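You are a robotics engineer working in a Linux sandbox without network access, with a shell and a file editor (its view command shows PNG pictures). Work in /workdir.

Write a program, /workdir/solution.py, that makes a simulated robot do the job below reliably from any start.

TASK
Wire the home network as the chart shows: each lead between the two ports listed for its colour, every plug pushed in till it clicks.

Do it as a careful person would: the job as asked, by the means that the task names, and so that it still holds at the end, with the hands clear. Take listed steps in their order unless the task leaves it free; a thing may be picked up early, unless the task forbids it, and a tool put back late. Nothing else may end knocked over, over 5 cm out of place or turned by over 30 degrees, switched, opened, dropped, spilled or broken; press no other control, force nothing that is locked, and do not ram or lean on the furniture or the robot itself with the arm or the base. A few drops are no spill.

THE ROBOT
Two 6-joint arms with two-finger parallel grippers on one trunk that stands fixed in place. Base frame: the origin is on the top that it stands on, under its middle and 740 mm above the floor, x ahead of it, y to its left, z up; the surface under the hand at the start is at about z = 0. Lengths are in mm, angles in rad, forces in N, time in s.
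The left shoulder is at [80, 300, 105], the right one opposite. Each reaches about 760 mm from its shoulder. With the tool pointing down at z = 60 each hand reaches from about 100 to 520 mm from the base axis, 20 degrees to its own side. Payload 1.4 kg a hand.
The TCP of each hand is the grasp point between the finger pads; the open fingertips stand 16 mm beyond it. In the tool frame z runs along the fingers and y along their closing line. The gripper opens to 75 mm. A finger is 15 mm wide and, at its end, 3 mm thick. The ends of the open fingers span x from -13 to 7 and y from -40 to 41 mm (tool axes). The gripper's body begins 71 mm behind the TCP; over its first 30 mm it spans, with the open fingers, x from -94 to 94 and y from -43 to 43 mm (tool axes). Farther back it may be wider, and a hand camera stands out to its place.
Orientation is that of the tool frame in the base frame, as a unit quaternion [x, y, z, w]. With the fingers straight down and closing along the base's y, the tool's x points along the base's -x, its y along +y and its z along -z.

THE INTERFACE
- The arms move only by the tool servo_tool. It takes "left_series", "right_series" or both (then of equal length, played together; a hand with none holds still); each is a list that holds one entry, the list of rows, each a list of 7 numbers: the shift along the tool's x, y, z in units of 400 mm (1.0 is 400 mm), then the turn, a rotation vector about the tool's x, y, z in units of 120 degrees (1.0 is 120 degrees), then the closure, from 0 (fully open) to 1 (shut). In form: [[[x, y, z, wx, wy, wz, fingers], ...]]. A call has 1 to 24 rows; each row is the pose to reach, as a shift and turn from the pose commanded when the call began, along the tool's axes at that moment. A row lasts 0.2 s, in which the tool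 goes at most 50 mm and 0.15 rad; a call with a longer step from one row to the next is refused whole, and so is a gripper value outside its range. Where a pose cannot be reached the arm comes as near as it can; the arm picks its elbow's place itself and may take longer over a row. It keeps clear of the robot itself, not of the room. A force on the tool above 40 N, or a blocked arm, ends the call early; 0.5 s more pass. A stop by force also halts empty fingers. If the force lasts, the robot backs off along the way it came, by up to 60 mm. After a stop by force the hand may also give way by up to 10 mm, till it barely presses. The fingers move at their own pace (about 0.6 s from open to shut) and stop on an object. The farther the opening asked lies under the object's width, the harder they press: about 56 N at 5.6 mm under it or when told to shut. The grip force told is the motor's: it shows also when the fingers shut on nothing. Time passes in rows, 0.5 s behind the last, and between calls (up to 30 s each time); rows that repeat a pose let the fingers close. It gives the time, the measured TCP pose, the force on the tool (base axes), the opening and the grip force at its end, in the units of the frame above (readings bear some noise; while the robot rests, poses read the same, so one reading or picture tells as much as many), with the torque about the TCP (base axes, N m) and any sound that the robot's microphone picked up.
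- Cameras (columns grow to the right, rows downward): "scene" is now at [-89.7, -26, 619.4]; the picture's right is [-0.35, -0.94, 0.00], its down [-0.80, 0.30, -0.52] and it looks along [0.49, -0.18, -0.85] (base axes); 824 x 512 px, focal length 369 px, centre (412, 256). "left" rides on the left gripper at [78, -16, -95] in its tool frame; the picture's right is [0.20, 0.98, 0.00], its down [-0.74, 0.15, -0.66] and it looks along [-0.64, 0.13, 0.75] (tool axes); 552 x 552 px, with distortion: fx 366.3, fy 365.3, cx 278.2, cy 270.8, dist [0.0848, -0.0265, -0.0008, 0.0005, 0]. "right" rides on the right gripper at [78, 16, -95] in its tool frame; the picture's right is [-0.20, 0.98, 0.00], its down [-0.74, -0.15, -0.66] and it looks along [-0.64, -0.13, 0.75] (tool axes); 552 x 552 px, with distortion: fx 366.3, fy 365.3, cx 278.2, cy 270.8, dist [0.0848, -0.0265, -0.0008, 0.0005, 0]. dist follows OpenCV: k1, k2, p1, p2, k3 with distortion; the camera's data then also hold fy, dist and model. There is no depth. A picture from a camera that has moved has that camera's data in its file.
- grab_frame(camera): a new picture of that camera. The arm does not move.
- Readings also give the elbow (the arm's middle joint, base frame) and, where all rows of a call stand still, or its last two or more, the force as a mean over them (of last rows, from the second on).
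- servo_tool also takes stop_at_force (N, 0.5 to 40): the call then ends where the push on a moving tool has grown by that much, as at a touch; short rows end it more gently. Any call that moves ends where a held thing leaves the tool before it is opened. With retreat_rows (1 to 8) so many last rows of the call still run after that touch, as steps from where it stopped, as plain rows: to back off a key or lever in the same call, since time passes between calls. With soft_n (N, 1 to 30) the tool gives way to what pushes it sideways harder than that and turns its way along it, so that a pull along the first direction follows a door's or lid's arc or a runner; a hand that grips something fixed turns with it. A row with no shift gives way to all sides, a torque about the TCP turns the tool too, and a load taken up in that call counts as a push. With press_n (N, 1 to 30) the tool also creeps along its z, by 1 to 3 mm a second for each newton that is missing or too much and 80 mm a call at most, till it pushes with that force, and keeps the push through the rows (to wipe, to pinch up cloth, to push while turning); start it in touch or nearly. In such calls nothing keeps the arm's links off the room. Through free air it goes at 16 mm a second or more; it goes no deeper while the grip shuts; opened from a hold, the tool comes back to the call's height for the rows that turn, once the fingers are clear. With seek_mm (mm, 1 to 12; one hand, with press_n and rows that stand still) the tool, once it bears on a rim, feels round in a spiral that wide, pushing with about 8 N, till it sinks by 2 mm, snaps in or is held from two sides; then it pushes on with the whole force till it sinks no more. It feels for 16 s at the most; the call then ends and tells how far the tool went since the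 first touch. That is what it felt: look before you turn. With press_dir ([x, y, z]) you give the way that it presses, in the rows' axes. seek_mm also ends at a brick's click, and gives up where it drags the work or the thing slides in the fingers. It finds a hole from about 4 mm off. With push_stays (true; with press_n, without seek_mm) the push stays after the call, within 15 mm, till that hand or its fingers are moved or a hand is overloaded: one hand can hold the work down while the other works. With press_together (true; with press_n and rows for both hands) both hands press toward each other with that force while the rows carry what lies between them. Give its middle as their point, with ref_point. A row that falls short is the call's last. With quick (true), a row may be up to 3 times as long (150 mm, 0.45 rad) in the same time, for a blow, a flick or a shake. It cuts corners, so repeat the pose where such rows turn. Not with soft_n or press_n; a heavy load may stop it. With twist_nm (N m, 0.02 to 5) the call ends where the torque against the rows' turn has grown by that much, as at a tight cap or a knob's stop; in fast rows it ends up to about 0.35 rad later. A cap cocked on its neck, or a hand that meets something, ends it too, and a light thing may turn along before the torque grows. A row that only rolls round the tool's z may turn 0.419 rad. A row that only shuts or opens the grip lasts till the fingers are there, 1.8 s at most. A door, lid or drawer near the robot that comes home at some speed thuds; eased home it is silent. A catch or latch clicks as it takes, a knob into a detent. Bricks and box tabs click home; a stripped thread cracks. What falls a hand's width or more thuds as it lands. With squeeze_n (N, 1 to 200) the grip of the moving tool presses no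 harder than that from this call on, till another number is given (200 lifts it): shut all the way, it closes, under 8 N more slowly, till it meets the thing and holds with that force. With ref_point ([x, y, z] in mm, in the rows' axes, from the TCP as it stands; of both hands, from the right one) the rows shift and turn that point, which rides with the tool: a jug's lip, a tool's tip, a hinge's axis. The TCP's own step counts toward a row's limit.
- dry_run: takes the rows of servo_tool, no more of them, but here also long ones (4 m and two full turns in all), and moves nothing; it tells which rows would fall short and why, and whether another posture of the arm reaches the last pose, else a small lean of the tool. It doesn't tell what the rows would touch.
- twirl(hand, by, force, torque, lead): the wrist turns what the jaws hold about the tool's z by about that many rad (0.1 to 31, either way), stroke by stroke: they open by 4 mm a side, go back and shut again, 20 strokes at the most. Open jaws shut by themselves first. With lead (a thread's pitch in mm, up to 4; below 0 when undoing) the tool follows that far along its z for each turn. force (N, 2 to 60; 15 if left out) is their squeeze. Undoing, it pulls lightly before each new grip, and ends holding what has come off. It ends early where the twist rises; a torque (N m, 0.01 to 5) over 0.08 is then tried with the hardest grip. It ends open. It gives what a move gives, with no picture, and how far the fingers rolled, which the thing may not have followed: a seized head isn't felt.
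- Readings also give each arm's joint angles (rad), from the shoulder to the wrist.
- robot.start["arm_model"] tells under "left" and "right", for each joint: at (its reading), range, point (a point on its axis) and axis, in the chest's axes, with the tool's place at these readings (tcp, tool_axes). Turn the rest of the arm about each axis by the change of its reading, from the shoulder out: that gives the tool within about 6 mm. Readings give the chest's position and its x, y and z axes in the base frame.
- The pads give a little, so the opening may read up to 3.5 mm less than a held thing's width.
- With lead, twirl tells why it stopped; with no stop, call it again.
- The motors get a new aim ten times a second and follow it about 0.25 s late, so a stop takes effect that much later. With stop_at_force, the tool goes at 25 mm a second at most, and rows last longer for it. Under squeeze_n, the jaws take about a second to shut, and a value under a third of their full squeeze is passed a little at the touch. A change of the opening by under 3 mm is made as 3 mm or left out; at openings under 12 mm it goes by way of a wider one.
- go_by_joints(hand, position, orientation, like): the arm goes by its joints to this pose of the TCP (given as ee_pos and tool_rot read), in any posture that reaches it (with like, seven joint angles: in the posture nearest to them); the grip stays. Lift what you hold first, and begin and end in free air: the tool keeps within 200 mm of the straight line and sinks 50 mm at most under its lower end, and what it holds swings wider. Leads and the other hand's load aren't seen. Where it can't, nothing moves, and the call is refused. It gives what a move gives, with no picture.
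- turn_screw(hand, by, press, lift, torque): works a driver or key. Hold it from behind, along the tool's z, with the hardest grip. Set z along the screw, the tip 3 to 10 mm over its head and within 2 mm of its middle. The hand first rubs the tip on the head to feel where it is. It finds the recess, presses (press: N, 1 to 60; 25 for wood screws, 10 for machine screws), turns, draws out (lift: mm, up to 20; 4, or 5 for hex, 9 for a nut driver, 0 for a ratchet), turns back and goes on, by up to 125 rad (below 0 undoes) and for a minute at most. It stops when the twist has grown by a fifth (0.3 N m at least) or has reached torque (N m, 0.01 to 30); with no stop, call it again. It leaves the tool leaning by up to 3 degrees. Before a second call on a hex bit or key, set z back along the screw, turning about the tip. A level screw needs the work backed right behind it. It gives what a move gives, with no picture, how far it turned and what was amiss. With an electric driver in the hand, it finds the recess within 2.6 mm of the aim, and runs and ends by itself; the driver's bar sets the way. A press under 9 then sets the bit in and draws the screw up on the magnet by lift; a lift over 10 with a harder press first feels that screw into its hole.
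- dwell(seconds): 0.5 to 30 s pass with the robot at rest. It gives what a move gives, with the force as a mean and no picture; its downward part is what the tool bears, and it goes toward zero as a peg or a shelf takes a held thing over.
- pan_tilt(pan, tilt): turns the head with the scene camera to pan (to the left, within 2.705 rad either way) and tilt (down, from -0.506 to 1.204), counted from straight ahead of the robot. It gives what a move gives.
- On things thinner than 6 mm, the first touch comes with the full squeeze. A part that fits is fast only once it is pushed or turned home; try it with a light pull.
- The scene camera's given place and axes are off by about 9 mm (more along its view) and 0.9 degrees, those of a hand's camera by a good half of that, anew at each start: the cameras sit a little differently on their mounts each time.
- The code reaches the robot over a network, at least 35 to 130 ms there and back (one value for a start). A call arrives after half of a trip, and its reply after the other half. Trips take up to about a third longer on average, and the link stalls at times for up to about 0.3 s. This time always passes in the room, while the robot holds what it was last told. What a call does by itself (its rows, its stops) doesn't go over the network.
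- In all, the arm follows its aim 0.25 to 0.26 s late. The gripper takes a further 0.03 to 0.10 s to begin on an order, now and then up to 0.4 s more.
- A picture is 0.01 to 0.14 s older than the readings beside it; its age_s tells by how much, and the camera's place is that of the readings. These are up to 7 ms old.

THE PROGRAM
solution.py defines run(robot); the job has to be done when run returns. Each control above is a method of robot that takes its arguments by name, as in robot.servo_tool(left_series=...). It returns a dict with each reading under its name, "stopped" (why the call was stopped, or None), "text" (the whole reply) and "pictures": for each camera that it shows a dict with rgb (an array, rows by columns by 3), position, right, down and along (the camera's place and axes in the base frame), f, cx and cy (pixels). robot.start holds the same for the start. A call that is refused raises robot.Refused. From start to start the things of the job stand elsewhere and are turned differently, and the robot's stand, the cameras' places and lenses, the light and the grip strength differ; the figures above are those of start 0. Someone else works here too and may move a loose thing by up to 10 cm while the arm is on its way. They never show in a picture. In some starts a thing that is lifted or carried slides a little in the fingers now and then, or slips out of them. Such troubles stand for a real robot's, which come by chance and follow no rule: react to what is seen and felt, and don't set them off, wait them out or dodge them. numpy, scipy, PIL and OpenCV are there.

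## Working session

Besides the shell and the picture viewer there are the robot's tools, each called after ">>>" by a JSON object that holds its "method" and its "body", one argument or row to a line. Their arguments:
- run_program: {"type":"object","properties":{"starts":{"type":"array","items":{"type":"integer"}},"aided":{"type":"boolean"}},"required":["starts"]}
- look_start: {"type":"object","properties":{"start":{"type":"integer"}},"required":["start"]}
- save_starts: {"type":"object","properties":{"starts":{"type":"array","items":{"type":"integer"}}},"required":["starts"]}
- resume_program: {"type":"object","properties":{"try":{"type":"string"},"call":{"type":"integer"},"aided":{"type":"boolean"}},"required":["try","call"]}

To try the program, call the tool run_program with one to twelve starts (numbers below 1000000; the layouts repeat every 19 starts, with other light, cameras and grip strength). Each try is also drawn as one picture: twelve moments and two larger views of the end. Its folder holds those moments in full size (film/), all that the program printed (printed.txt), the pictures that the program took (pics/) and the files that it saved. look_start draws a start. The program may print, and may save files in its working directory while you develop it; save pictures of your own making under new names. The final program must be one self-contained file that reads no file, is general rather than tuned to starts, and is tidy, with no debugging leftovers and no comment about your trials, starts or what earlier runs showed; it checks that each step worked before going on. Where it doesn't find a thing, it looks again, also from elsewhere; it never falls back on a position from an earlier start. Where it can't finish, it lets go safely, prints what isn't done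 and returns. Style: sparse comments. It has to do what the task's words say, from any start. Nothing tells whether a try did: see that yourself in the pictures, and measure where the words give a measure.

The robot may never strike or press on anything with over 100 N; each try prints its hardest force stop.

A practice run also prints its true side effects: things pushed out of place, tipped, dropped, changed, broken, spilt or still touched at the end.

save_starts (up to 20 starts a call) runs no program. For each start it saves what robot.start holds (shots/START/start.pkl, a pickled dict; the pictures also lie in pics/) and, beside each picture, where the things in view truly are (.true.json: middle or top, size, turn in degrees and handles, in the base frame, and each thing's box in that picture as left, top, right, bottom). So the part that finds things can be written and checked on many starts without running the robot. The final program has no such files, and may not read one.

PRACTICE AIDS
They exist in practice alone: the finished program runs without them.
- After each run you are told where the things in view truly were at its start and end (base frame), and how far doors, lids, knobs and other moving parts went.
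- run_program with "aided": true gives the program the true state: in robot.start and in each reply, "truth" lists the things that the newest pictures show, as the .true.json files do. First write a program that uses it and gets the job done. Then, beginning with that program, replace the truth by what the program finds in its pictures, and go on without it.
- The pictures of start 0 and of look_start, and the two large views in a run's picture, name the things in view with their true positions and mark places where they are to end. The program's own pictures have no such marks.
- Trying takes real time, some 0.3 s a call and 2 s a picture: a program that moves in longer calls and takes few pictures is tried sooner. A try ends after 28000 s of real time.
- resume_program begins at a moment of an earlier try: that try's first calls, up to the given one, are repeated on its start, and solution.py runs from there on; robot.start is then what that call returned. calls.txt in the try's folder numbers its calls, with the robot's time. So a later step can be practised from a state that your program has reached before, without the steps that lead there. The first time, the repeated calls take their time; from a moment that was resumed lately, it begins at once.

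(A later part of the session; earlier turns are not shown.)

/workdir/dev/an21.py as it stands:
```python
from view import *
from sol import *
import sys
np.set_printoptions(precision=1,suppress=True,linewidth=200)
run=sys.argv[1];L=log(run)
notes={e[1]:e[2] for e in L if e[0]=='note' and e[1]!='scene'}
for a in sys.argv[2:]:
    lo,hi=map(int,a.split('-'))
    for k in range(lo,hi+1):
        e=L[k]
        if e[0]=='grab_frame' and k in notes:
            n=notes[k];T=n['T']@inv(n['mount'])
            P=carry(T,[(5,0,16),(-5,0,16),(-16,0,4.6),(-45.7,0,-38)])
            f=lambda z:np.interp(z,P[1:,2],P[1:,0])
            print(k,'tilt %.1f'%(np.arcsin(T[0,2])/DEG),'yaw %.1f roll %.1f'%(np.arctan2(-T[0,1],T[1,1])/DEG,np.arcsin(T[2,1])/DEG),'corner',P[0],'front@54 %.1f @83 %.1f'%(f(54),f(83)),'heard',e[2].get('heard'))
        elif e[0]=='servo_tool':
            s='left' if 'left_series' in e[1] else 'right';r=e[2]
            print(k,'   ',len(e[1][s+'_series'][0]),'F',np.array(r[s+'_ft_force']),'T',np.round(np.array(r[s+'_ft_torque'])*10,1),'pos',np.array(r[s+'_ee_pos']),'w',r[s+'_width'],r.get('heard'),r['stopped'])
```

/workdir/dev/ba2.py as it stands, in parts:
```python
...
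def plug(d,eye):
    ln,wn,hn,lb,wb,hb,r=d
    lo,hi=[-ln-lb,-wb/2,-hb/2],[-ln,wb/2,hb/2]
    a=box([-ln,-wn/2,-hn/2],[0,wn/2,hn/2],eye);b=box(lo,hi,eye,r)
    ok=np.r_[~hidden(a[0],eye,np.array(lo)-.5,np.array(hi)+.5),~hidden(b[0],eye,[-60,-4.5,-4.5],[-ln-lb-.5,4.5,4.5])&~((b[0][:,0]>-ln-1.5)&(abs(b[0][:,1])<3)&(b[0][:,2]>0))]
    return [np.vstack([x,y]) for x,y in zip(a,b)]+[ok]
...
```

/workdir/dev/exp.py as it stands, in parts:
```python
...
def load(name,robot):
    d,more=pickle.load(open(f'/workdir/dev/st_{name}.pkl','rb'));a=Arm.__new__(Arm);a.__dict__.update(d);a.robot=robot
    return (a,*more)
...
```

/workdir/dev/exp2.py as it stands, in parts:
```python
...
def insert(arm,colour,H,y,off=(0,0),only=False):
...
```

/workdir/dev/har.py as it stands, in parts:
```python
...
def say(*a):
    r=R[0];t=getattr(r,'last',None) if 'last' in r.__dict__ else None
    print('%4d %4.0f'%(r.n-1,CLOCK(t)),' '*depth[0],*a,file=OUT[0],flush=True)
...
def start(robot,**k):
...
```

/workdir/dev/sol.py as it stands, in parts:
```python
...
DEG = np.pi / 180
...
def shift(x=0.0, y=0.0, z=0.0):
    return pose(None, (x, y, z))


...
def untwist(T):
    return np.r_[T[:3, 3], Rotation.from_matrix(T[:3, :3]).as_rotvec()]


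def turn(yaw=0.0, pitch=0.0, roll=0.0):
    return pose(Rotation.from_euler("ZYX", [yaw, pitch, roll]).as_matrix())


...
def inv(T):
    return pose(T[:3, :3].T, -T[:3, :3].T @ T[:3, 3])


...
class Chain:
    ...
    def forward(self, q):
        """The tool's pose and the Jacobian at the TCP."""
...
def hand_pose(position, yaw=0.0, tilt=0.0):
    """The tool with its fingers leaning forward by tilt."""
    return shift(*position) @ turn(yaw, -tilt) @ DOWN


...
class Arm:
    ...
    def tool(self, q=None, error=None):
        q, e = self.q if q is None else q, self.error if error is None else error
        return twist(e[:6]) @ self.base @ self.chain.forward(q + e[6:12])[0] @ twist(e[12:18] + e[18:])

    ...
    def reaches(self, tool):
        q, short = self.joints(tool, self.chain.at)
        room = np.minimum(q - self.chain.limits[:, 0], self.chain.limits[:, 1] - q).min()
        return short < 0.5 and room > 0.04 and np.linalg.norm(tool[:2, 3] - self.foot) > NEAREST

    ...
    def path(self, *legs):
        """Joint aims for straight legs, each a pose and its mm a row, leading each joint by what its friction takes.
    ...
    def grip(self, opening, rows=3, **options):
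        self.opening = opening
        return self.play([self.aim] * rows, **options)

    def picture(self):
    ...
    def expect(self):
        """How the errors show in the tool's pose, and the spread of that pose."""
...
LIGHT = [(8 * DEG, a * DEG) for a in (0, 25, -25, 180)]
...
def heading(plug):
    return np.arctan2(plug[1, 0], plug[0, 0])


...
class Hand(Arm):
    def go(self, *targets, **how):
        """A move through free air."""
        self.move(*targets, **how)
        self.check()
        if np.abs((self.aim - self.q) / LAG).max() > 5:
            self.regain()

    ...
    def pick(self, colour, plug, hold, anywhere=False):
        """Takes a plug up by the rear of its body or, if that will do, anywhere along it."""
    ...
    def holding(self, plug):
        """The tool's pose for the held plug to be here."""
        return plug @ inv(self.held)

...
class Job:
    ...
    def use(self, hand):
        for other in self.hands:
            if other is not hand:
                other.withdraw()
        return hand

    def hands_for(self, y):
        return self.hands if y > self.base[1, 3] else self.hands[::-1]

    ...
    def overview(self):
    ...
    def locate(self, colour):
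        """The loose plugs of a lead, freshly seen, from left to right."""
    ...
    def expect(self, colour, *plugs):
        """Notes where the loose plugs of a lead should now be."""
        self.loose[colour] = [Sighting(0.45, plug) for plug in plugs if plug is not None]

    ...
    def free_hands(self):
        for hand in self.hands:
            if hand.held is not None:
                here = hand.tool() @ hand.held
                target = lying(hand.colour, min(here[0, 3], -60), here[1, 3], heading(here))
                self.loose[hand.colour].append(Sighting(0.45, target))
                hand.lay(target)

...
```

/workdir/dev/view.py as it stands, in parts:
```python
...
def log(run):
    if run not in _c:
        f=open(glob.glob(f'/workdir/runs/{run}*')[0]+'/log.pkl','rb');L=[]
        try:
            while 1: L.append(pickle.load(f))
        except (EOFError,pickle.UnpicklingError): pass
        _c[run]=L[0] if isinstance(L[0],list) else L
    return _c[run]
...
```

View /workdir/v/m.png

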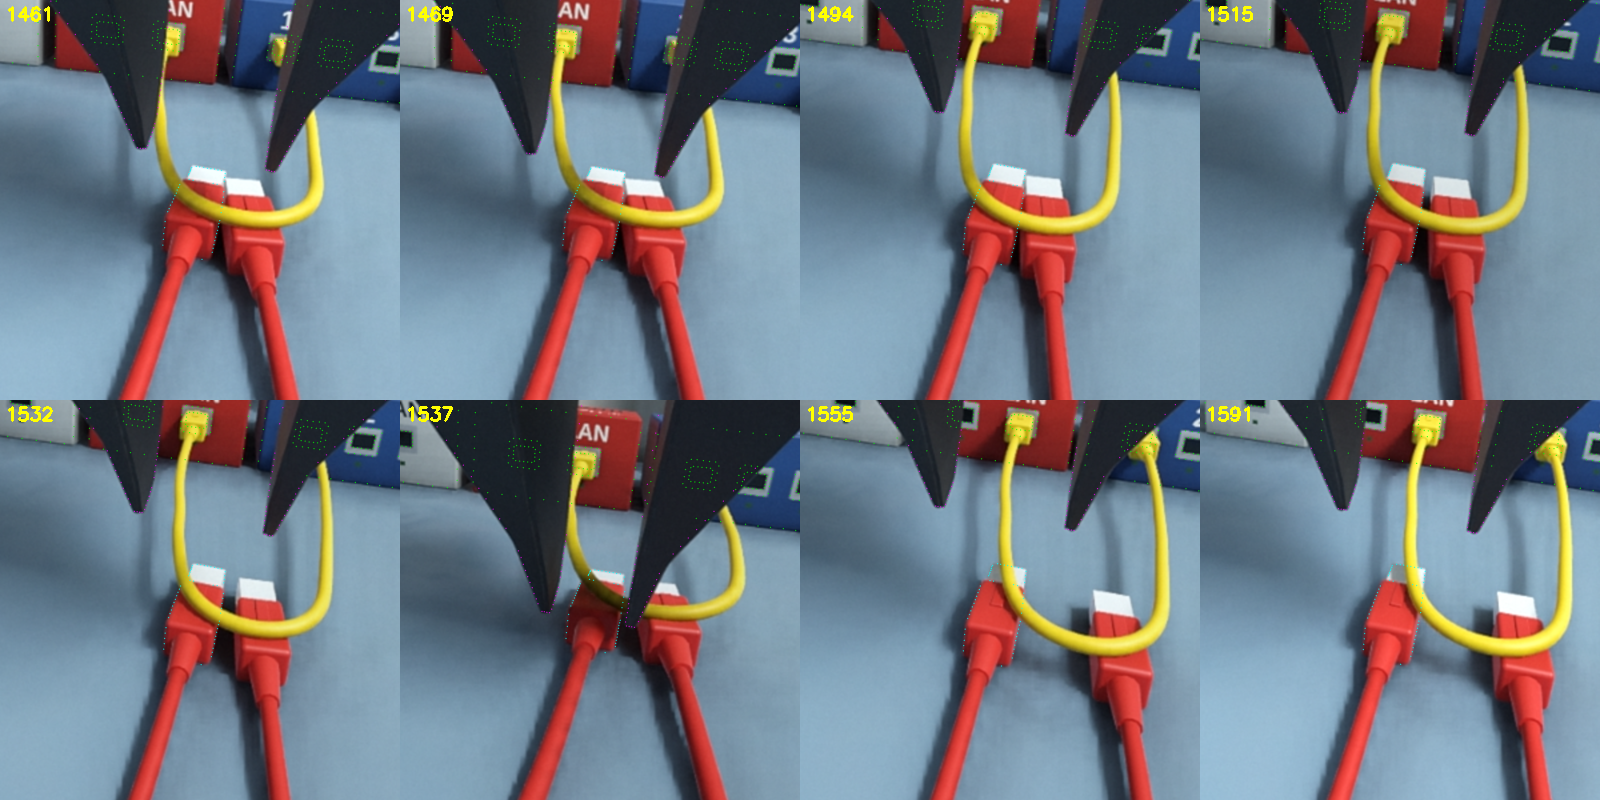

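```bash
cd /workdir/dev && python3 an21.py 029_start0 293-317 354-378 657-677 1252-1296; python3 an21.py 029_start5 384-408 537-567
```

```text
293     6 F [-0.2  0.6  2.4] T [-0.8  0.4 -0.7] pos [443.  -80.5  46.5] w 12.9 None None
294 tilt 28.6 yaw 0.5 roll -0.3 corner [-46.5 -77.9  26. ] front@54 -32.6 @83 -29.4 heard None
297     11 F [-7.5 -3.2 -1.8] T [0.2 0.1 0. ] pos [458.9 -81.5  45.8] w 12.9 None None
298 tilt 28.2 yaw -0.1 roll 0.0 corner [-31.7 -77.9  24.8] front@54 -17.5 @83 -14.1 heard None
300     13 F [-10.   -0.8  -3.7] T [-0.7  2.8  0.3] pos [464.2 -82.4  46.8] w 12.9 None None
301 tilt 28.9 yaw -0.9 roll 0.7 corner [-27.9 -77.4  24.3] front@54 -14.0 @83 -10.9 heard None
303     19 F [-23.7  -5.3  -4.4] T [-0.4 -0.9  0.3] pos [467.4 -83.5  46.8] w 12.9 None None
304     18 F [-25.   -4.7  -4.1] T [-1.6  2.7  0.6] pos [469.4 -84.4  47.1] w 12.9 None None
305     18 F [-25.2  -2.8  -3.1] T [0.  1.3 1.2] pos [470.  -84.7  47. ] w 12.9 None None
306     7 F [-2.9 -0.8 -1.7] T [ 0.4 -1.1 -0.4] pos [465.  -81.   45.3] w 12.9 None None
307     3 F [-2.9 -1.3 -1.1] T [0.  0.8 0.1] pos [468.1 -79.2  46.7] w 24.1 None None
308     15 F [ 1.7  0.4 -1.2] T [-0.3  0.2  0.3] pos [458.  -80.8  53.8] w 24.1 None None
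309 tilt 43.3 yaw -0.1 roll -0.4 corner [-26.3 -79.7  32.1] front@54 -18.8 @83 -23.0 heard None
311     5 F [ 0.3 -0.3  2.2] T [0.2 0.7 0.4] pos [457.6 -79.9  43.7] w 24.1 None None
312     5 F [ 0.  -0.3  2.1] T [-0.1  0.4  0. ] pos [457.7 -78.9  43.4] w 12.9 None None
313 tilt 44.3 yaw -0.1 roll 0.1 corner [-25.8 -78.2  22.7] front@54 -20.1 @83 -24.9 heard None
315     21 F [-21.3  -2.2  -4.5] T [-1.8  3.2  0.3] pos [467.5 -84.3  47.1] w 12.9 snap None
316     7 F [-2.8 -2.2 -1.2] T [-0.3  0.1 -0.3] pos [462.9 -80.8  44. ] w 12.9 None None
317     3 F [-3.1 -2.4 -1.7] T [0.5 0.3 0.3] pos [465.2 -79.1  46.3] w 24.1 None None
354     6 F [-0.2  0.8  1. ] T [-0.5  0.4 -0.5] pos [ 446.  -239.7   45.1] w 12.9 None None
355 tilt 29.7 yaw 0.1 roll -0.2 corner [ -43.5 -234.8   25.7] front@54 -30.2 @83 -27.6 heard None
358     11 F [-8.4 -0.5 -2.5] T [ 0.2 -0.1 -0.4] pos [ 462.2 -240.3   44.4] w 12.9 None None
359 tilt 29.4 yaw -0.2 roll -0.3 corner [ -28.1 -235.    24.7] front@54 -14.5 @83 -11.7 heard None
361     13 F [-7.5  0.8 -4.5] T [-1.8  2.9 -1.2] pos [ 467.6 -240.6   45.9] w 12.9 None None
362 tilt 30.2 yaw -1.9 roll 0.4 corner [ -24.2 -234.3   24.2] front@54 -11.0 @83 -8.7 heard None
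364     19 F [-17.6  -0.4  -4.1] T [-1.3  2.8 -0.8] pos [ 471.  -241.2   46.2] w 12.9 None None
365     18 F [-22.2  -2.   -4.5] T [-1.   3.  -0.5] pos [ 472.4 -241.4   46.4] w 12.9 None None
366     18 F [-21.4  -1.6  -5.2] T [-0.7  3.   0.1] pos [ 473.5 -241.4   46.2] w 12.9 None None
367     7 F [ 0.9  1.5 -1.7] T [-0.2 -0.5  0.1] pos [ 469.5 -239.6   44.1] w 12.9 None None
368     3 F [-0.8 -0.3 -1.4] T [ 0.2  0.1 -0.4] pos [ 471.5 -238.9   44.8] w 24.1 None None
369     14 F [ 2.  -0.2 -0.7] T [0.1 0.3 0.1] pos [ 459.2 -241.4   56.7] w 24.1 None None
370 tilt 43.6 yaw -0.3 roll -0.0 corner [ -26.4 -237.6   36.4] front@54 -19.1 @83 -22.7 heard None
372     5 F [ 1.6 -0.1  3.8] T [-0.2  0.7  0. ] pos [ 457.4 -240.5   41.2] w 24.1 None None
373     5 F [ 1.5 -0.6  1.9] T [-0.2  0.6  0.1] pos [ 457.6 -238.2   41.3] w 12.9 None None
374 tilt 43.7 yaw 0.0 roll 0.3 corner [ -27.5 -235.5   21.2] front@54 -21.7 @83 -26.2 heard None
376     22 F [-20.7   0.4  -3.4] T [-0.8  4.   0.1] pos [ 464.5 -241.8   44.9] w 12.9 snap None
377     7 F [-3.9  0.3  0.5] T [-0.8 -1.3 -0.6] pos [ 460.5 -240.3   41.8] w 12.9 None None
378     3 F [-2.5  0.  -0.2] T [ 0.5  1.  -0.2] pos [ 465.3 -239.1   45. ] w 24.1 None None
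657     10 F [-7.3  0.6 -1.3] T [0.2 0.8 0.5] pos [ 464.1 -402.3   47. ] w 15.0 None None
658 tilt 29.6 yaw -0.2 roll -0.0 corner [ -26.3 -396.5   27.5] front@54 -13.1 @83 -10.4 heard None
660     14 F [-12.    1.6  -3.9] T [ 0.   2.8 -0.3] pos [ 468.4 -401.9   47.1] w 15.0 None None
661 tilt 30.4 yaw -1.1 roll 0.0 corner [ -24.3 -396.4   26.1] front@54 -11.4 @83 -9.2 heard None
663     19 F [-17.9   0.   -3.7] T [ 0.5 -8.  -0.7] pos [ 470.1 -402.2   47.8] w 15.0 None None
664     19 F [-20.6  -1.6  -4.1] T [ 1.6 -4.  -0.5] pos [ 470.7 -401.7   48.1] w 15.0 None None
665     18 F [-21.4  -1.4  -2.2] T [ 3.  -1.6  0.1] pos [ 470.7 -401.7   48. ] w 15.0 None None
666     7 F [-4.2  0.5 -0.1] T [ 0.3 -6.4 -0.3] pos [ 466.6 -402.9   45.8] w 15.0 None None
667     3 F [-3.4  0.8 -0.7] T [-0.5 -1.9 -0.9] pos [ 466.5 -402.6   45.8] w 25.9 None None
668     14 F [ 3.  -0.6 -0.1] T [-0.1  0.1  0.1] pos [ 460.7 -404.5   57.4] w 25.9 None None
669 tilt 43.5 yaw -0.3 roll -0.1 corner [ -24.6 -396.4   36.9] front@54 -17.3 @83 -20.8 heard None
671     5 F [0.2 1.  2.1] T [-0.1  0.8 -0.8] pos [ 458.9 -405.4   44. ] w 25.9 None None
672     5 F [0.6 0.  3.8] T [ 0.5  0.1 -0.6] pos [ 458.9 -405.5   43.9] w 15.0 None None
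673 tilt 43.8 yaw 0.2 roll -0.0 corner [ -26.1 -397.1   24.2] front@54 -19.9 @83 -24.4 heard None
675     22 F [-19.8   1.1  -5.8] T [-1.2  1.8 -1.1] pos [ 469.3 -401.6   47.9] w 15.0 snap None
676     7 F [-2.9  0.9 -0.2] T [-0.1  0.2 -1. ] pos [ 465.1 -403.3   44.1] w 15.0 None None
677     3 F [-2.1  0.8 -2. ] T [ 0.   0.8 -0.5] pos [ 465.4 -403.7   44.4] w 25.9 None None
1252     22 F [-5.1  0.4 -2.1] T [-0.8 -0.6 -0.9] pos [421.8 205.4  83.6] w 13.3 None None
1253     6 F [-0.7 -1.2  2.3] T [0.3 0.8 0.4] pos [441.6 206.2  41. ] w 13.3 None None
1254 tilt 30.4 yaw 0.4 roll 0.2 corner [-48.1 211.9  26. ] front@54 -35.2 @83 -32.9 heard None
1257     11 F [-9.1  0.5 -0.8] T [0.  0.1 0.3] pos [453.7 208.   39.3] w 12.9 None None
1258 tilt 30.2 yaw -0.4 roll 0.1 corner [-37.  212.9  23.7] front@54 -23.8 @83 -21.4 heard None
1260     12 F [-9.   0.3 -1.7] T [-0.1 -0.5  1. ] pos [453.8 212.3  39.5] w 12.9 None None
1261 tilt 29.9 yaw -0.0 roll 0.4 corner [-37.  217.4  23.5] front@54 -23.6 @83 -21.1 heard None
1263     12 F [-8.6  1.1  0.1] T [-0.4 -0.8  0.1] pos [455.9 209.9  43.8] w 12.9 None None
1264 tilt 30.6 yaw 0.0 roll 0.3 corner [-34.6 215.4  28.2] front@54 -22.0 @83 -19.8 heard None
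1266     14 F [-13.    0.7  -0.5] T [-0.8  2.7 -1.2] pos [459.6 210.7  44.6] w 12.9 None None
1267 tilt 31.3 yaw -0.2 roll 0.6 corner [-30.1 213.9  26.8] front@54 -17.6 @83 -15.8 heard None
1269     19 F [-22.1   2.9  -0.5] T [-1.6  1.  -0.6] pos [462.1 211.   45.2] w 12.9 None None
1270     19 F [-24.1   0.9   0.1] T [-0.7  1.6 -0.7] pos [463.  210.9  45.4] w 12.9 None None
1271     18 F [-23.5   1.4  -0.1] T [-0.9  1.7 -0.8] pos [463.  210.8  45.4] w 12.9 None None
1272     7 F [-4.8 -0.1  0.8] T [ 0.2 -1.3 -0.6] pos [458.7 209.6  43.3] w 12.9 None None
1273     3 F [-4.5  1.5 -0.3] T [ 0.   0.9 -0.5] pos [468.8 207.   47.3] w 24.1 None None
1274     13 F [ 0.6 -0.1 -0.9] T [ 0.2  0.4 -0.4] pos [459.5 209.5  49.1] w 24.1 None None
1275 tilt 43.4 yaw 0.2 roll 0.1 corner [-26.6 215.6  35. ] front@54 -19.2 @83 -22.9 heard None
1277     5 F [-0.3  0.1  3.1] T [0.  0.8 0.5] pos [459.4 209.8  35.5] w 24.1 None None
1278     5 F [-1.3 -0.4  3.7] T [0.1 0.2 0. ] pos [459.3 209.4  35.2] w 13.3 None None
1279 tilt 43.8 yaw -0.2 roll -0.0 corner [-26.9 216.   21.2] front@54 -21.2 @83 -25.8 heard None
1281     22 F [-20.5   0.5  -3.6] T [ 0.7  3.1 -1.7] pos [466.2 211.6  38.9] w 12.9 None None
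1282     18 F [-19.9   0.9  -4.8] T [ 1.4  3.9 -1.7] pos [467.2 211.5  39.1] w 12.9 None None
1283     18 F [-20.3   0.9  -4.1] T [ 0.6  3.3 -1.4] pos [467.4 211.5  38.8] w 12.9 None None
1284     18 F [-19.9  -0.6  -3.4] T [ 0.6  3.3 -1.7] pos [467.9 211.6  38.8] w 12.9 None None
1285     7 F [ 2.7 -1.8 -3.8] T [ 1.4  0.3 -0.2] pos [463.7 209.3  35.8] w 12.9 None None
1286     3 F [ 1.7 -0.2 -1.4] T [ 0.2  0.7 -0.3] pos [463.8 209.8  35.8] w 24.1 None None
1287     11 F [ 0.8  0.  -1.7] T [-0.3 -0.3  0.2] pos [460.4 207.8  50.9] w 24.1 None None
1288 tilt 48.0 yaw 0.0 roll -0.0 corner [-25.  213.8  36.7] front@54 -19.0 @83 -24.8 heard None
1290     6 F [ 0.1 -0.3  2.6] T [0.4 1.  0.7] pos [458.9 209.5  35. ] w 24.1 None None
1291     5 F [-1.5 -0.6  2.9] T [ 0.2 -0.1  0.5] pos [458.9 209.4  35. ] w 12.9 None None
1292 tilt 47.9 yaw -0.2 roll 0.1 corner [-26.4 215.6  21. ] front@54 -23.0 @83 -29.7 heard None
1294     22 F [-21.8   2.2  -5.3] T [ 0.   4.1 -1.5] pos [465.4 211.5  38.8] w 12.9 snap None
1295     7 F [-3.   0.6  0.2] T [ 0.6  0.1 -0.1] pos [461.9 209.6  35.5] w 12.9 None None
1296     3 F [-3.4  0.2 -1.3] T [ 0.1  0.8 -0.5] pos [464.  209.   37.3] w 24.1 None None
384     6 F [-1.4  0.6  1.7] T [-0.9  0.3 -0.4] pos [389.    5.4  49.8] w 13.0 None None
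385 tilt 29.8 yaw 0.3 roll -0.7 corner [-49.1 -45.7  26.4] front@54 -35.9 @83 -33.3 heard None
388     11 F [-7.5 -3.2 -2.3] T [ 0.  -0.2 -0.5] pos [404.6   3.6  50.5] w 13.0 None None
389 tilt 29.5 yaw 0.0 roll -0.2 corner [-34.7 -46.2  26.5] front@54 -21.3 @83 -18.6 heard None
391     13 F [-7.8 -0.1 -3.2] T [-1.   2.9 -0.9] pos [412.4   2.4  49.7] w 13.0 None None
392 tilt 30.2 yaw -1.3 roll 0.4 corner [-28.7 -46.2  24.5] front@54 -15.6 @83 -13.2 heard None
394     18 F [-19.   -3.9  -3.5] T [ 0.6  2.2 -0.3] pos [415.8   0.7  49.6] w 13.0 None None
395     19 F [-24.5  -4.2  -3.3] T [-0.6  3.9  0.3] pos [418.7  -0.4  50.1] w 13.0 None None
396     18 F [-24.8  -3.4  -3.7] T [-1.3  3.1 -0.4] pos [419.5  -0.6  50.1] w 13.0 None None
397     7 F [-1.2 -0.2 -2.6] T [ 0.9 -0.5  0.2] pos [413.    3.8  48.6] w 13.0 None None
398     3 F [-1.4 -0.5 -0.5] T [ 0.   1.1 -0.3] pos [414.9   4.8  49.4] w 24.0 None None
399     14 F [ 0.4  0.4 -0.8] T [ 0.6 -0.1  0. ] pos [407.2   5.3  57.1] w 24.0 None None
400 tilt 43.5 yaw 0.0 roll -0.3 corner [-25.9 -46.1  32.2] front@54 -18.5 @83 -22.7 heard None
402     5 F [1.2 0.  3.3] T [0.1 1.5 0.4] pos [405.9   3.5  47.2] w 24.0 None None
403     5 F [0.4 0.5 3.4] T [-0.1 -0.2  0.3] pos [406.    3.6  47.2] w 12.7 None None
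404 tilt 43.8 yaw -0.1 roll 0.0 corner [-26.6 -47.4  23.4] front@54 -20.5 @83 -25.1 heard None
406     21 F [-18.5   1.3  -1.9] T [-1.   2.3 -0.7] pos [415.9  -0.7  49.8] w 12.7 snap None
407     7 F [-3.  -2.5 -3. ] T [ 0.  -0.4 -1.4] pos [410.8   3.   47.9] w 12.7 None None
408     3 F [-2.6 -2.6 -0.5] T [-0.2  1.   0.2] pos [411.5   3.1  48.6] w 23.8 None None
537     6 F [ 0.  -1.2  2.6] T [0.5 0.7 0.4] pos [ 394.5 -425.9   45.4] w 14.6 None None
538 tilt 28.1 yaw -0.6 roll 0.2 corner [ -46.  -470.4   26.6] front@54 -31.9 @83 -28.5 heard None
541     11 F [-7.5  2.1 -3. ] T [ 0.2 -0.5  0.5] pos [ 410.5 -423.3   47.3] w 14.6 None None
542 tilt 28.6 yaw -0.5 roll -0.1 corner [ -30.5 -468.7   28. ] front@54 -16.8 @83 -13.6 heard None
544     14 F [-12.9   2.6  -1.5] T [-0.7  1.1  0. ] pos [ 412.7 -421.6   48.6] w 14.6 None None
545 tilt 28.8 yaw -1.1 roll -0.0 corner [ -30.2 -468.2   27.6] front@54 -16.6 @83 -13.5 heard None
547     15 F [-6.5  0.9 -2.6] T [ 0.  -0.5  0.7] pos [ 410.8 -421.3   47.4] w 14.6 None None
548 tilt 28.4 yaw -0.7 roll -0.0 corner [ -30.5 -466.8   27.8] front@54 -16.8 @83 -13.5 heard None
550     14 F [-11.    1.6  -2.7] T [-1.6  1.  -1.3] pos [ 416.2 -420.8   48.6] w 14.6 None None
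551 tilt 29.4 yaw -0.9 roll 0.2 corner [ -26.1 -467.    27.4] front@54 -12.8 @83 -10.0 heard None
553     19 F [-17.1   2.6  -1. ] T [-2.   1.2 -1.4] pos [ 419.2 -420.3   49.3] w 14.6 None None
554     19 F [-19.    2.4  -1.5] T [-2.2  1.2 -1.3] pos [ 421.  -420.2   49.7] w 14.6 None None
555     18 F [-19.7   1.1  -4.5] T [-1.7  1.5 -0.9] pos [ 421.9 -420.2   49.9] w 14.6 None None
556     7 F [ 2.3  0.2 -2.9] T [ 2.1 -0.1 -0.4] pos [ 416.8 -423.8   47.8] w 14.6 None None
557     3 F [ 2.3 -0.6 -0.5] T [-0.4  0.7 -0.5] pos [ 416.8 -424.3   47.9] w 25.7 None None
558     14 F [ 2.6 -0.8  0.3] T [ 0.   0.4 -0.5] pos [ 408.1 -423.2   57.2] w 25.7 None None
559 tilt 43.2 yaw -0.2 roll 0.3 corner [ -27.5 -466.1   36.8] front@54 -20.1 @83 -23.5 heard None
561     5 F [1.2 1.9 2.4] T [ 0.4  1.  -0.7] pos [ 407.6 -424.9   43.8] w 25.7 None None
562     5 F [0.3 0.9 4.3] T [ 0.2  0.3 -0.8] pos [ 407.6 -425.1   43.8] w 14.6 None None
563 tilt 43.8 yaw 0.1 roll -1.0 corner [ -26.2 -467.8   24.7] front@54 -20.0 @83 -24.6 heard None
565     22 F [-19.9   1.9  -3.6] T [-0.2  2.  -2. ] pos [ 416.3 -420.4   48.1] w 14.6 snap None
566     7 F [-2.8  1.2 -1.3] T [ 0.8  0.  -1. ] pos [ 412.3 -422.5   44.7] w 14.6 None None
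567     3 F [-2.3  0.4 -1.5] T [ 0.9  1.  -0.7] pos [ 414.5 -423.6   46.9] w 25.7 None None
```

```bash
cd /workdir/dev && cat an25.py | head -40; ls ../runs | tr '\n' ' '; ls ../shots | tr '\n' ' '; python3 an25.py 3 8 13 14
```

```text
from sol import *
import pickle
from view import tile
import sys
ims=[];ns=[int(a) for a in sys.argv[1:]]
for n in ns:
    s=pickle.load(open(f'../shots/{n}/start.pkl','rb'));v=View(s['pictures']['scene'])
    v.T,sc=find_row(v,[turn(a*DEG)@shift(-x,-60)@v.told for a in(-2,0,2) for x in range(370,551,20)],(160,15),8)
    x,y=np.meshgrid(np.arange(20,-400,-1.),np.arange(400,-540,-1.),indexing='ij')
    im=sample(v.rgb,v.project(np.dstack([x,y,0*x+3])))[...,::-1].astype(np.uint8).copy()
    for xx in(-150,): cv2.line(im,(0,20-xx),(1030,20-xx),(0,0,0),1)
    ims.append(cv2.resize(im,None,fx=.56,fy=.56,interpolation=cv2.INTER_AREA))
tile(ims,3,labels=ns)
002_start1 003_start0 004_start0 005_start0 006_start0 007_start0 008_start0 009_start0 010_start0 011_start0 012_start0 013_start0 014_start0 015_start0 016_start0 016_start1 016_start2 016_start3 017_start0 017_start1 017_start2 018_start0 019_start0 020_start0 021_start0 022_start0 023_start0 024_start0 024_start13 024_start14 024_start23 024_start3 024_start8 025_start0 026_start0 027_start0 027_start3 027_start5 028_start0 028_start5 029_start0 029_start5 0 1 10 11 12 13 14 15 16 17 18 2 3 4 5 6 7 8 9 
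```

View /workdir/v/m.png

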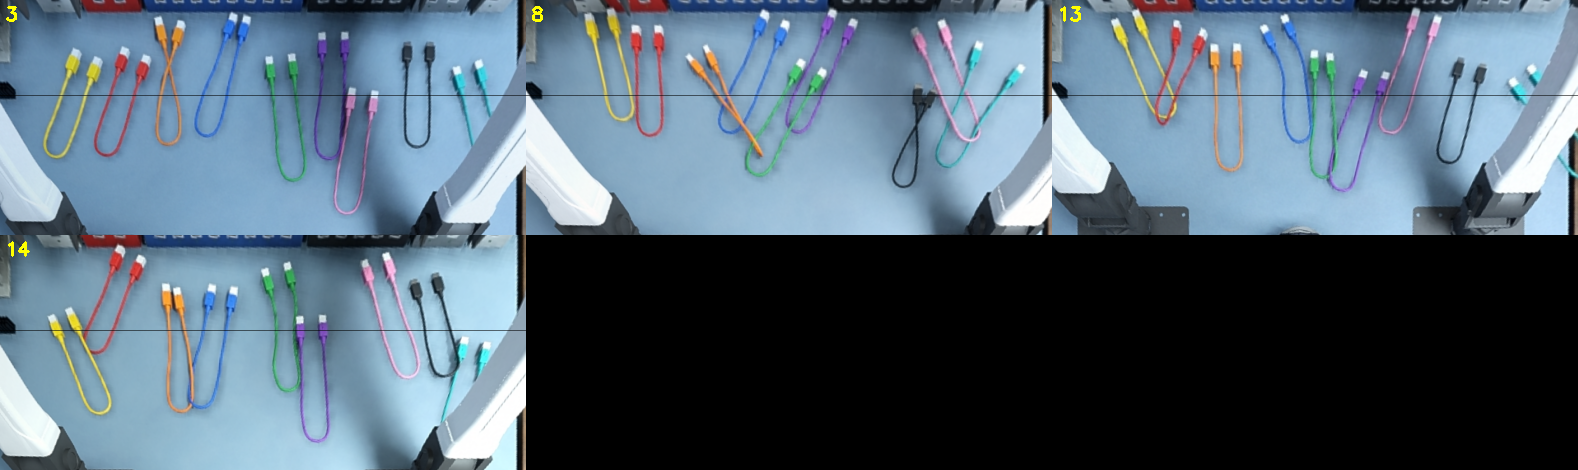

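```bash
cd /workdir && cp -r src src_old4 && cat > dev/x30.py <<'EOF'
import os,har
from har import *
def probe(job,hand):
    out=[]
    for z in(14,45,100):
      for tilt in(8,30,45):
        for rel in(-90,-60,-30,0,30,60,90):
            foot=hand.chain.points[0];rs=np.arange(330,95,-10.)
            here=inv(hand.chain.forward(hand.aim)[0])
            rows=[[*map(float,untwist(here@hand_pose((foot[0]+r,foot[1],z),rel*DEG,tilt*DEG))/([400]*3+[120*DEG]*3)),0.7] for r in rs]
            try: t=job.robot.dry_run(**{hand.side+'_series':[rows]})['text']
            except job.robot.Refused as e: t='REF '+str(e)
            out.append((hand.side,z,tilt,rel,t))
    return out
def scene(job,tag):
    r=job.robot.grab_frame(camera='scene');say('SCENE',tag,[(t.get('name'),t.get('middle'),t.get('turn')) for t in r.get('truth',[]) if 'orange' in str(t.get('name'))])
def page(job,colour,end,s):
    plugs=job.locate(colour);plug=plugs[min(end,len(plugs)-1)]
    hand=job.use(job.hands_for(plug[1,3]+60)[0]);hand.pick(colour,plug,LIGHT[0],anywhere=True)
    flat=shift(*plug[:2,3])@turn(heading(plug))
    at=lambda y,z,roll:flat@shift(-10,s*y,z)@turn(0,0,-s*roll*DEG)
    for y,z,roll in[(0,70,20),(30,110,60),(50,110,90),(80,70,80),(85,30,62)]:
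        say('pose',y,z,roll,hand.reaches(hand.holding(at(y,z,roll))))
        hand.go(hand.holding(at(y,z,roll)),pace=15);scene(job,(y,z,roll));hand.picture()
    hand.held=None;hand.grip(50,4);scene(job,'open');hand.picture()
    hand.go(hand.tool()@shift(0,0,-30),shift(0,0,40)@hand.tool()@shift(0,0,-30),pace=15)
    hand.go(hand_pose((plug[0,3]-40,plug[1,3]+s*60,110),0,14*DEG))
    job.expect(colour,flat@shift(0,s*85,6),flat@shift(0,s*40,6))
def main(robot):
    robot=start(robot);job=Job(robot);job.overview();n=int(os.getcwd().split('start')[-1]) if 'start' in os.getcwd() else -1
    print(os.getcwd())
    s=1 if int(robot.start['pictures']['scene']['rgb'].sum())==SUM3 else -1
    print('s',s)
    if s==1: pickle.dump(probe(job,job.hands[0]),open('probe.pkl','wb'))
    for k in range(2):
        try: page(job,'orange',0 if s<0 else 1,s)
        except Mishap as e: say('MISHAP',e);job.free_hands()
        s=-s
        job.overview();scene(job,'after')
    job.locate('orange')
SUM3=int(pickle.load(open('/workdir/shots/3/start.pkl','rb'))['pictures']['scene']['rgb'].sum())
EOF
cat > solution.py <<'EOF'
import sys
sys.path.insert(0,'/workdir/dev')
import x30
def run(robot): x30.main(robot)
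EOF
cd dev; python3 -c "
from view import *
import pickle
a=pickle.load(open('/workdir/shots/3/start.pkl','rb'))['pictures']['scene']['rgb'];b=log('027_start3')[0][2]['pictures']['scene']['rgb'];print(a.sum(),b.sum(),a.shape)
print(pickle.load(open('/workdir/shots/3/start.pkl','rb'))['left_ee_pos'],log('027_start3')[0][2]['left_ee_pos'])
"; head -c 600 ../shots/3/pics/*scene*.true.json
```

```text
177085575 177085575 (512, 824, 3)
[397.7, 293.4, 113.7] [397.7, 293.4, 113.7]
{"time_s": 0.0, "things": [{"name": "red patch lead", "centre": [300.0, 239.0, 3.0], "corners": [[237.0, 246.0, 2.0], [363.0, 196.0, 6.0], [376.0, 234.0, 6.0], [248.0, 273.0, 2.0]], "top_z": 6.0, "box": [203, 282, 257, 358]}, {"name": "red plug", "centre": [397.0, 226.0, 6.0], "size": [14.0, 12.0, 49.0], "yaw": -110.0, "tilt": 90, "foot_top_z": [0.0, 12.0], "box": [233, 259, 250, 283]}, {"name": "red plug", "centre": [384.0, 188.0, 6.0], "size": [14.0, 12.0, 49.0], "yaw": -110.0, "tilt": 90, "foot_top_z": [0.0, 12.0], "box": [254, 262, 270, 286]}, {"name": "yellow patch lead", "centre": [298.0
```

```bash
cd /workdir && sed -i "s/(t.get('name'),t.get('middle'),t.get('turn')) for t in r.get('truth',\[\]) if 'orange' in str(t.get('name'))/(t.get('centre'),t.get('yaw'),t.get('foot_top_z')) for t in r.get('truth',[]) if t.get('name')=='orange plug'/" dev/x30.py && grep -n "SCENE" dev/x30.py | cut -c1-250
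```

```text
16:    r=job.robot.grab_frame(camera='scene');say('SCENE',tag,[(t.get('centre'),t.get('yaw'),t.get('foot_top_z')) for t in r.get('truth',[]) if t.get('name')=='orange plug'])
```

>>> {"method": "run_program", "body": {
  "starts": [3,22],
  "aided": true
}}

```text
start 3: the program ran to its end; ended at 112 s after 70 calls; force stops 0; side effects: none; picture: runs/030_start3/film.png
truly, at the start (base frame, mm): red patch lead middle [300.0, 239.0, 3.0]; red plug middle [397.0, 226.0, 6.0], turned -110.0 degrees; red plug middle [384.0, 188.0, 6.0], turned -110.0 degrees; yellow patch lead middle [298.0, 328.0, 3.0]; yellow plug middle [395.0, 312.0, 6.0], turned -111.0 degrees; yellow plug middle [380.0, 275.0, 6.0], turned -111.0 degrees; green patch lead middle [272.0, -71.0, 3.0]; green plug middle [380.0, -38.0, 6.0], turned -83.0 degrees; green plug middle [385.0, -78.0, 6.0], turned -83.0 degrees; orange patch lead middle [337.0, 143.0, 4.0]; orange plug middle [447.0, 154.0, 7.0], turned 102.0 degrees; orange plug middle [443.0, 126.0, 6.0], turned 73.0 degrees; blue patch lead middle [349.0, 57.0, 3.0]; blue plug middle [457.0, 35.0, 6.0], turned -111.0 degrees; blue plug middle [452.0, 10.0, 6.0], turned -107.0 degrees; pink patch lead middle [213.0, -183.0, 3.0]
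truly, at the end (base frame, mm): red patch lead middle [300.0, 239.0, 3.0]; red plug middle [397.0, 226.0, 6.0], turned -110.0 degrees; red plug middle [384.0, 188.0, 6.0], turned -110.0 degrees; yellow patch lead middle [298.0, 328.0, 3.0]; yellow plug middle [395.0, 312.0, 6.0], turned -111.0 degrees; yellow plug middle [380.0, 275.0, 6.0], turned -111.0 degrees; green patch lead middle [272.0, -71.0, 3.0]; green plug middle [380.0, -38.0, 6.0], turned -83.0 degrees; green plug middle [385.0, -78.0, 6.0], turned -84.0 degrees; orange patch lead middle [431.0, -38.0, 11.0]; orange plug middle [416.0, 78.0, 8.0], turned -11.0 degrees; orange plug middle [480.0, 63.0, 8.0], turned -10.0 degrees; blue patch lead middle [348.0, 52.0, 3.0]; blue plug middle [457.0, 35.0, 6.0], turned -112.0 degrees; blue plug middle [452.0, 9.0, 6.0], turned -100.0 degrees; pink patch lead middle [213.0, -183.0, 3.0]
/workdir/runs/030_start3
s -1

start 22: the program ran to its end; ended at 119 s after 69 calls; force stops 3, the hardest at 115 N; side effects: none; picture: runs/030_start22/film.png
truly, at the start (base frame, mm): red patch lead middle [300.0, 239.0, 3.0]; red plug middle [397.0, 226.0, 6.0], turned -110.0 degrees; red plug middle [384.0, 188.0, 6.0], turned -110.0 degrees; yellow patch lead middle [298.0, 328.0, 3.0]; yellow plug middle [395.0, 312.0, 6.0], turned -111.0 degrees; yellow plug middle [380.0, 275.0, 6.0], turned -111.0 degrees; green patch lead middle [272.0, -71.0, 3.0]; green plug middle [380.0, -38.0, 6.0], turned -83.0 degrees; green plug middle [385.0, -78.0, 6.0], turned -83.0 degrees; orange patch lead middle [337.0, 143.0, 4.0]; orange plug middle [447.0, 154.0, 7.0], turned 102.0 degrees; orange plug middle [443.0, 126.0, 6.0], turned 73.0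 degrees; blue patch lead middle [349.0, 57.0, 3.0]; blue plug middle [457.0, 35.0, 6.0], turned -111.0 degrees; blue plug middle [452.0, 10.0, 6.0], turned -107.0 degrees; pink patch lead middle [213.0, -183.0, 3.0]
truly, at the end (base frame, mm): red patch lead middle [300.0, 240.0, 3.0]; red plug middle [397.0, 226.0, 6.0], turned -110.0 degrees; red plug middle [384.0, 189.0, 6.0], turned -109.0 degrees; yellow patch lead middle [298.0, 328.0, 3.0]; yellow plug middle [395.0, 312.0, 6.0], turned -111.0 degrees; yellow plug middle [380.0, 275.0, 6.0], turned -111.0 degrees; green patch lead middle [272.0, -71.0, 3.0]; green plug middle [380.0, -38.0, 6.0], turned -83.0 degrees; green plug middle [385.0, -78.0, 6.0], turned -83.0 degrees; orange patch lead middle [312.0, 111.0, 5.0]; orange plug middle [431.0, 87.0, 6.0], turned 88.0 degrees; orange plug middle [410.0, 165.0, 7.0], turned 93.0 degrees; blue patch lead middle [349.0, 57.0, 3.0]; blue plug middle [457.0, 35.0, 6.0], turned -112.0 degrees; blue plug middle [452.0, 10.0, 6.0], turned -107.0 degrees; pink patch lead middle [213.0, -183.0, 3.0]
/workdir/runs/030_start22
s -1
```

```bash
cd /workdir; for r in 030_start3 030_start22; do grep -v -E "fit_plug" runs/$r/trace.txt | cut -c1-220; echo; done
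```

```text
 180    0  overview  -> None k=179
 180    0  locate orange
 214    0  locate -> (<-21.0 115.9 10.7 | 12 -6 0>,<-23.3 75.4 5.5 | -17 -2 0>) 
 214    0  pick L orange <-21.0 115.9 10.7 | 12 -6 0> (0.14,0.00)
 218    0   finger_places -> (15,0.00,24.80,5.46) 
 223   47   grip L 0 5 -> True w 12.8
 226   47   refit L -> 0.70 held <21.5 -0.0 7.2 | -1 -27 1>
 227   49  pose 0 70 20 False
 229   49  SCENE (0, 70, 20) [([501.0, 122.0, 67.0], 107.0, [56.0, 79.0]), ([467.0, 101.0, 18.0], 65.0, [-3.0, 38.0])]
 230   49  pose 30 110 60 False
 232   49  SCENE (30, 110, 60) [([518.0, 75.0, 75.0], 123.0, [56.0, 94.0]), ([473.0, 87.0, 16.0], 44.0, [-2.0, 33.0])]
 233   49  pose 50 110 90 False
 235   49  SCENE (50, 110, 90) [([539.0, 29.0, 72.0], 138.0, [55.0, 89.0]), ([483.0, 52.0, 13.0], 105.0, [-2.0, 27.0])]
 236   49  pose 80 70 80 False
 237   67  regain L
 239   67  SCENE (80, 70, 80) [([540.0, 28.0, 65.0], 133.0, [53.0, 77.0]), ([483.0, 47.0, 13.0], 116.0, [-2.0, 27.0])]
 240   67  pose 85 30 62 False
 241   75  regain L
 243   75  SCENE (85, 30, 62) [([541.0, 26.0, 63.0], 124.0, [55.0, 72.0]), ([482.0, 50.0, 14.0], 113.0, [-2.0, 29.0])]
 246   75  SCENE open [([519.0, 25.0, 63.0], -59.0, [55.0, 71.0]), ([481.0, 57.0, 8.0], -9.0, [-2.0, 19.0])]
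 248   82  play -> True SHORT as far as the arm can: row 4 (row 4: joint 4 at its end (1 is at the shoulder); short by 12.0 mm and 0.017 rad) right_ee_pos: [299.9, -340.0, 155.2] right_tool_rot: [-0.012, 0.996, -0.008, 0
 248   82  regain L
 250   88  play -> True SHORT as far as the arm can: row 9 (row 9: joint 4 at its end (1 is at the shoulder); short by 7.0 mm and 0.052 rad) right_ee_pos: [299.9, -340.0, 155.2] right_tool_rot: [-0.012, 0.996, -0.008, 0.
 250   88  regain L
 251   89   play -> True SHORT as far as the arm can: row 2 (row 2: joint 4 at its end (1 is at the shoulder); short by 11.0 mm and 0.035 rad) right_ee_pos: [299.9, -340.0, 155.2] right_tool_rot: [-0.012, 0.996, -0.008, 
 252   90   play -> True SHORT as far as the arm can: row 1 (row 1: joint 4 at its end (1 is at the shoulder); short by 12.0 mm and 0.017 rad) right_ee_pos: [299.9, -340.0, 155.2] right_tool_rot: [-0.012, 0.996, -0.008, 
 252   90   regain L
 255   90  overview  -> None k=254
 256   90  SCENE after [([416.0, 78.0, 8.0], -11.0, [-2.0, 18.0]), ([480.0, 63.0, 8.0], -10.0, [-2.0, 17.0])]
 256   90  locate orange
 257   96   play -> True SHORT as far as the arm can: row 1 (row 1: joint 4 at its end (1 is at the shoulder); short by 9.0 mm and 0.0 rad) right_ee_pos: [299.9, -340.0, 155.2] right_tool_rot: [-0.012, 0.996, -0.008, 0.0
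 257   96   regain L
 258   97    play -> True SHORT as far as the arm can: row 2 (row 2: joint 4 at its end (1 is at the shoulder); short by 10.0 mm and 0.035 rad) right_ee_pos: [299.9, -340.0, 155.2] right_tool_rot: [-0.012, 0.996, -0.008,
 280   97  locate -> (<-71.2 58.3 4.8 | 82 6 -4>,<-8.0 42.9 6.2 | 82 6 4>) 
 280   97  pick L orange <-8.0 42.9 6.2 | 82 6 4> (0.14,0.00)
 282  101   regain L
 286  101   finger_places -> (0,3.25,18.30,-0.75) 
 286  101  pick MISHAP no room for the fingers
 286  101  MISHAP no room for the fingers
 289  101  overview  -> None k=288
 290  101  SCENE after [([416.0, 78.0, 8.0], -11.0, [-2.0, 18.0]), ([480.0, 63.0, 8.0], -10.0, [-2.0, 17.0])]
 290  101  locate orange
 315  101  locate -> (<-70.0 58.6 2.6 | 82 6 -4>,<-7.7 42.7 5.7 | 83 6 3>) 

 170    0  overview  -> None k=169
 170    0  locate orange
 202    0  locate -> (<-20.9 115.9 10.6 | 12 -6 0>,<-23.7 75.4 6.0 | -17 -1 1>) 
 202    0  pick L orange <-20.9 115.9 10.6 | 12 -6 0> (0.14,0.00)
 206    0   finger_places -> (15,0.00,24.80,5.46) 
 211   48   grip L 0 5 -> True w 13.2
 214   48   refit L -> 0.74 held <20.7 -0.1 5.2 | -1 -26 1>
 215   49  pose 0 70 20 False
 217   49  SCENE (0, 70, 20) [([477.0, 129.0, 60.0], 105.0, [50.0, 70.0]), ([465.0, 102.0, 14.0], 73.0, [-3.0, 30.0])]
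 218   49  pose 30 110 60 False
 219   53  play -> False STOP stopped in row 2 (left hand): the force on the tool passed its limit at 56 N (the readings are from after the stop); the commanded pose is now the mea
 219   53  regain L
 220   57  MISHAP the arm was stopped
 220   57  lay L <-60.0 88.6 6.0 | 10 0 0>
 221   60   regain L
 223   64    play -> False STOP stopped in row 2 (left hand): the force on the tool passed its limit at 64 N (the readings are from after the stop); the commanded pose is now the mea
 224   66   regain L
 228   66  overview  -> None k=227
 229   66  SCENE after [([463.0, 130.0, 7.0], 107.0, [-1.0, 15.0]), ([464.0, 98.0, 6.0], 81.0, [0.0, 12.0])]
 229   66  locate orange
 260   66  locate -> (<-4.3 94.2 9.5 | 17 -5 -0>,<-3.7 50.9 7.0 | -10 -1 -0>) 
 260   66  pick L orange <-3.7 50.9 7.0 | -10 -1 -0> (0.14,0.00)
 264   66   finger_places -> (-2,-0.25,24.30,4.98) 
 269   85   grip L 0 5 -> True w 12.9
 272   85   refit L -> 0.97 held <42.7 0.1 10.1 | -0 -23 0>
 273   87  pose 0 70 20 True
 275   87  SCENE (0, 70, 20) [([463.0, 131.0, 6.0], 109.0, [0.0, 12.0]), ([449.0, 102.0, 73.0], 80.0, [64.0, 82.0])]
 276   87  pose 30 110 60 True
 278   87  SCENE (30, 110, 60) [([464.0, 132.0, 8.0], 96.0, [-2.0, 18.0]), ([456.0, 134.0, 118.0], 78.0, [109.0, 127.0])]
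 279   87  pose 50 110 90 False
 280   97  play -> False STOP stopped in row 15 (left hand): the force on the tool passed its limit at 115 N (the readings are from after the stop); the commanded pose is now the m
 280   97  regain L
 281  100  MISHAP the arm was stopped
 281  100  lay L <-60.0 110.4 6.0 | -10 0 0>
 288  100  overview  -> None k=287
 289  100  SCENE after [([431.0, 87.0, 6.0], 88.0, [0.0, 12.0]), ([410.0, 165.0, 7.0], 93.0, [-1.0, 16.0])]
 289  100  locate orange
 320  100  locate -> (<-56.7 122.9 10.3 | 3 -7 1>,<-34.5 42.3 5.9 | -2 -1 0>) 
```

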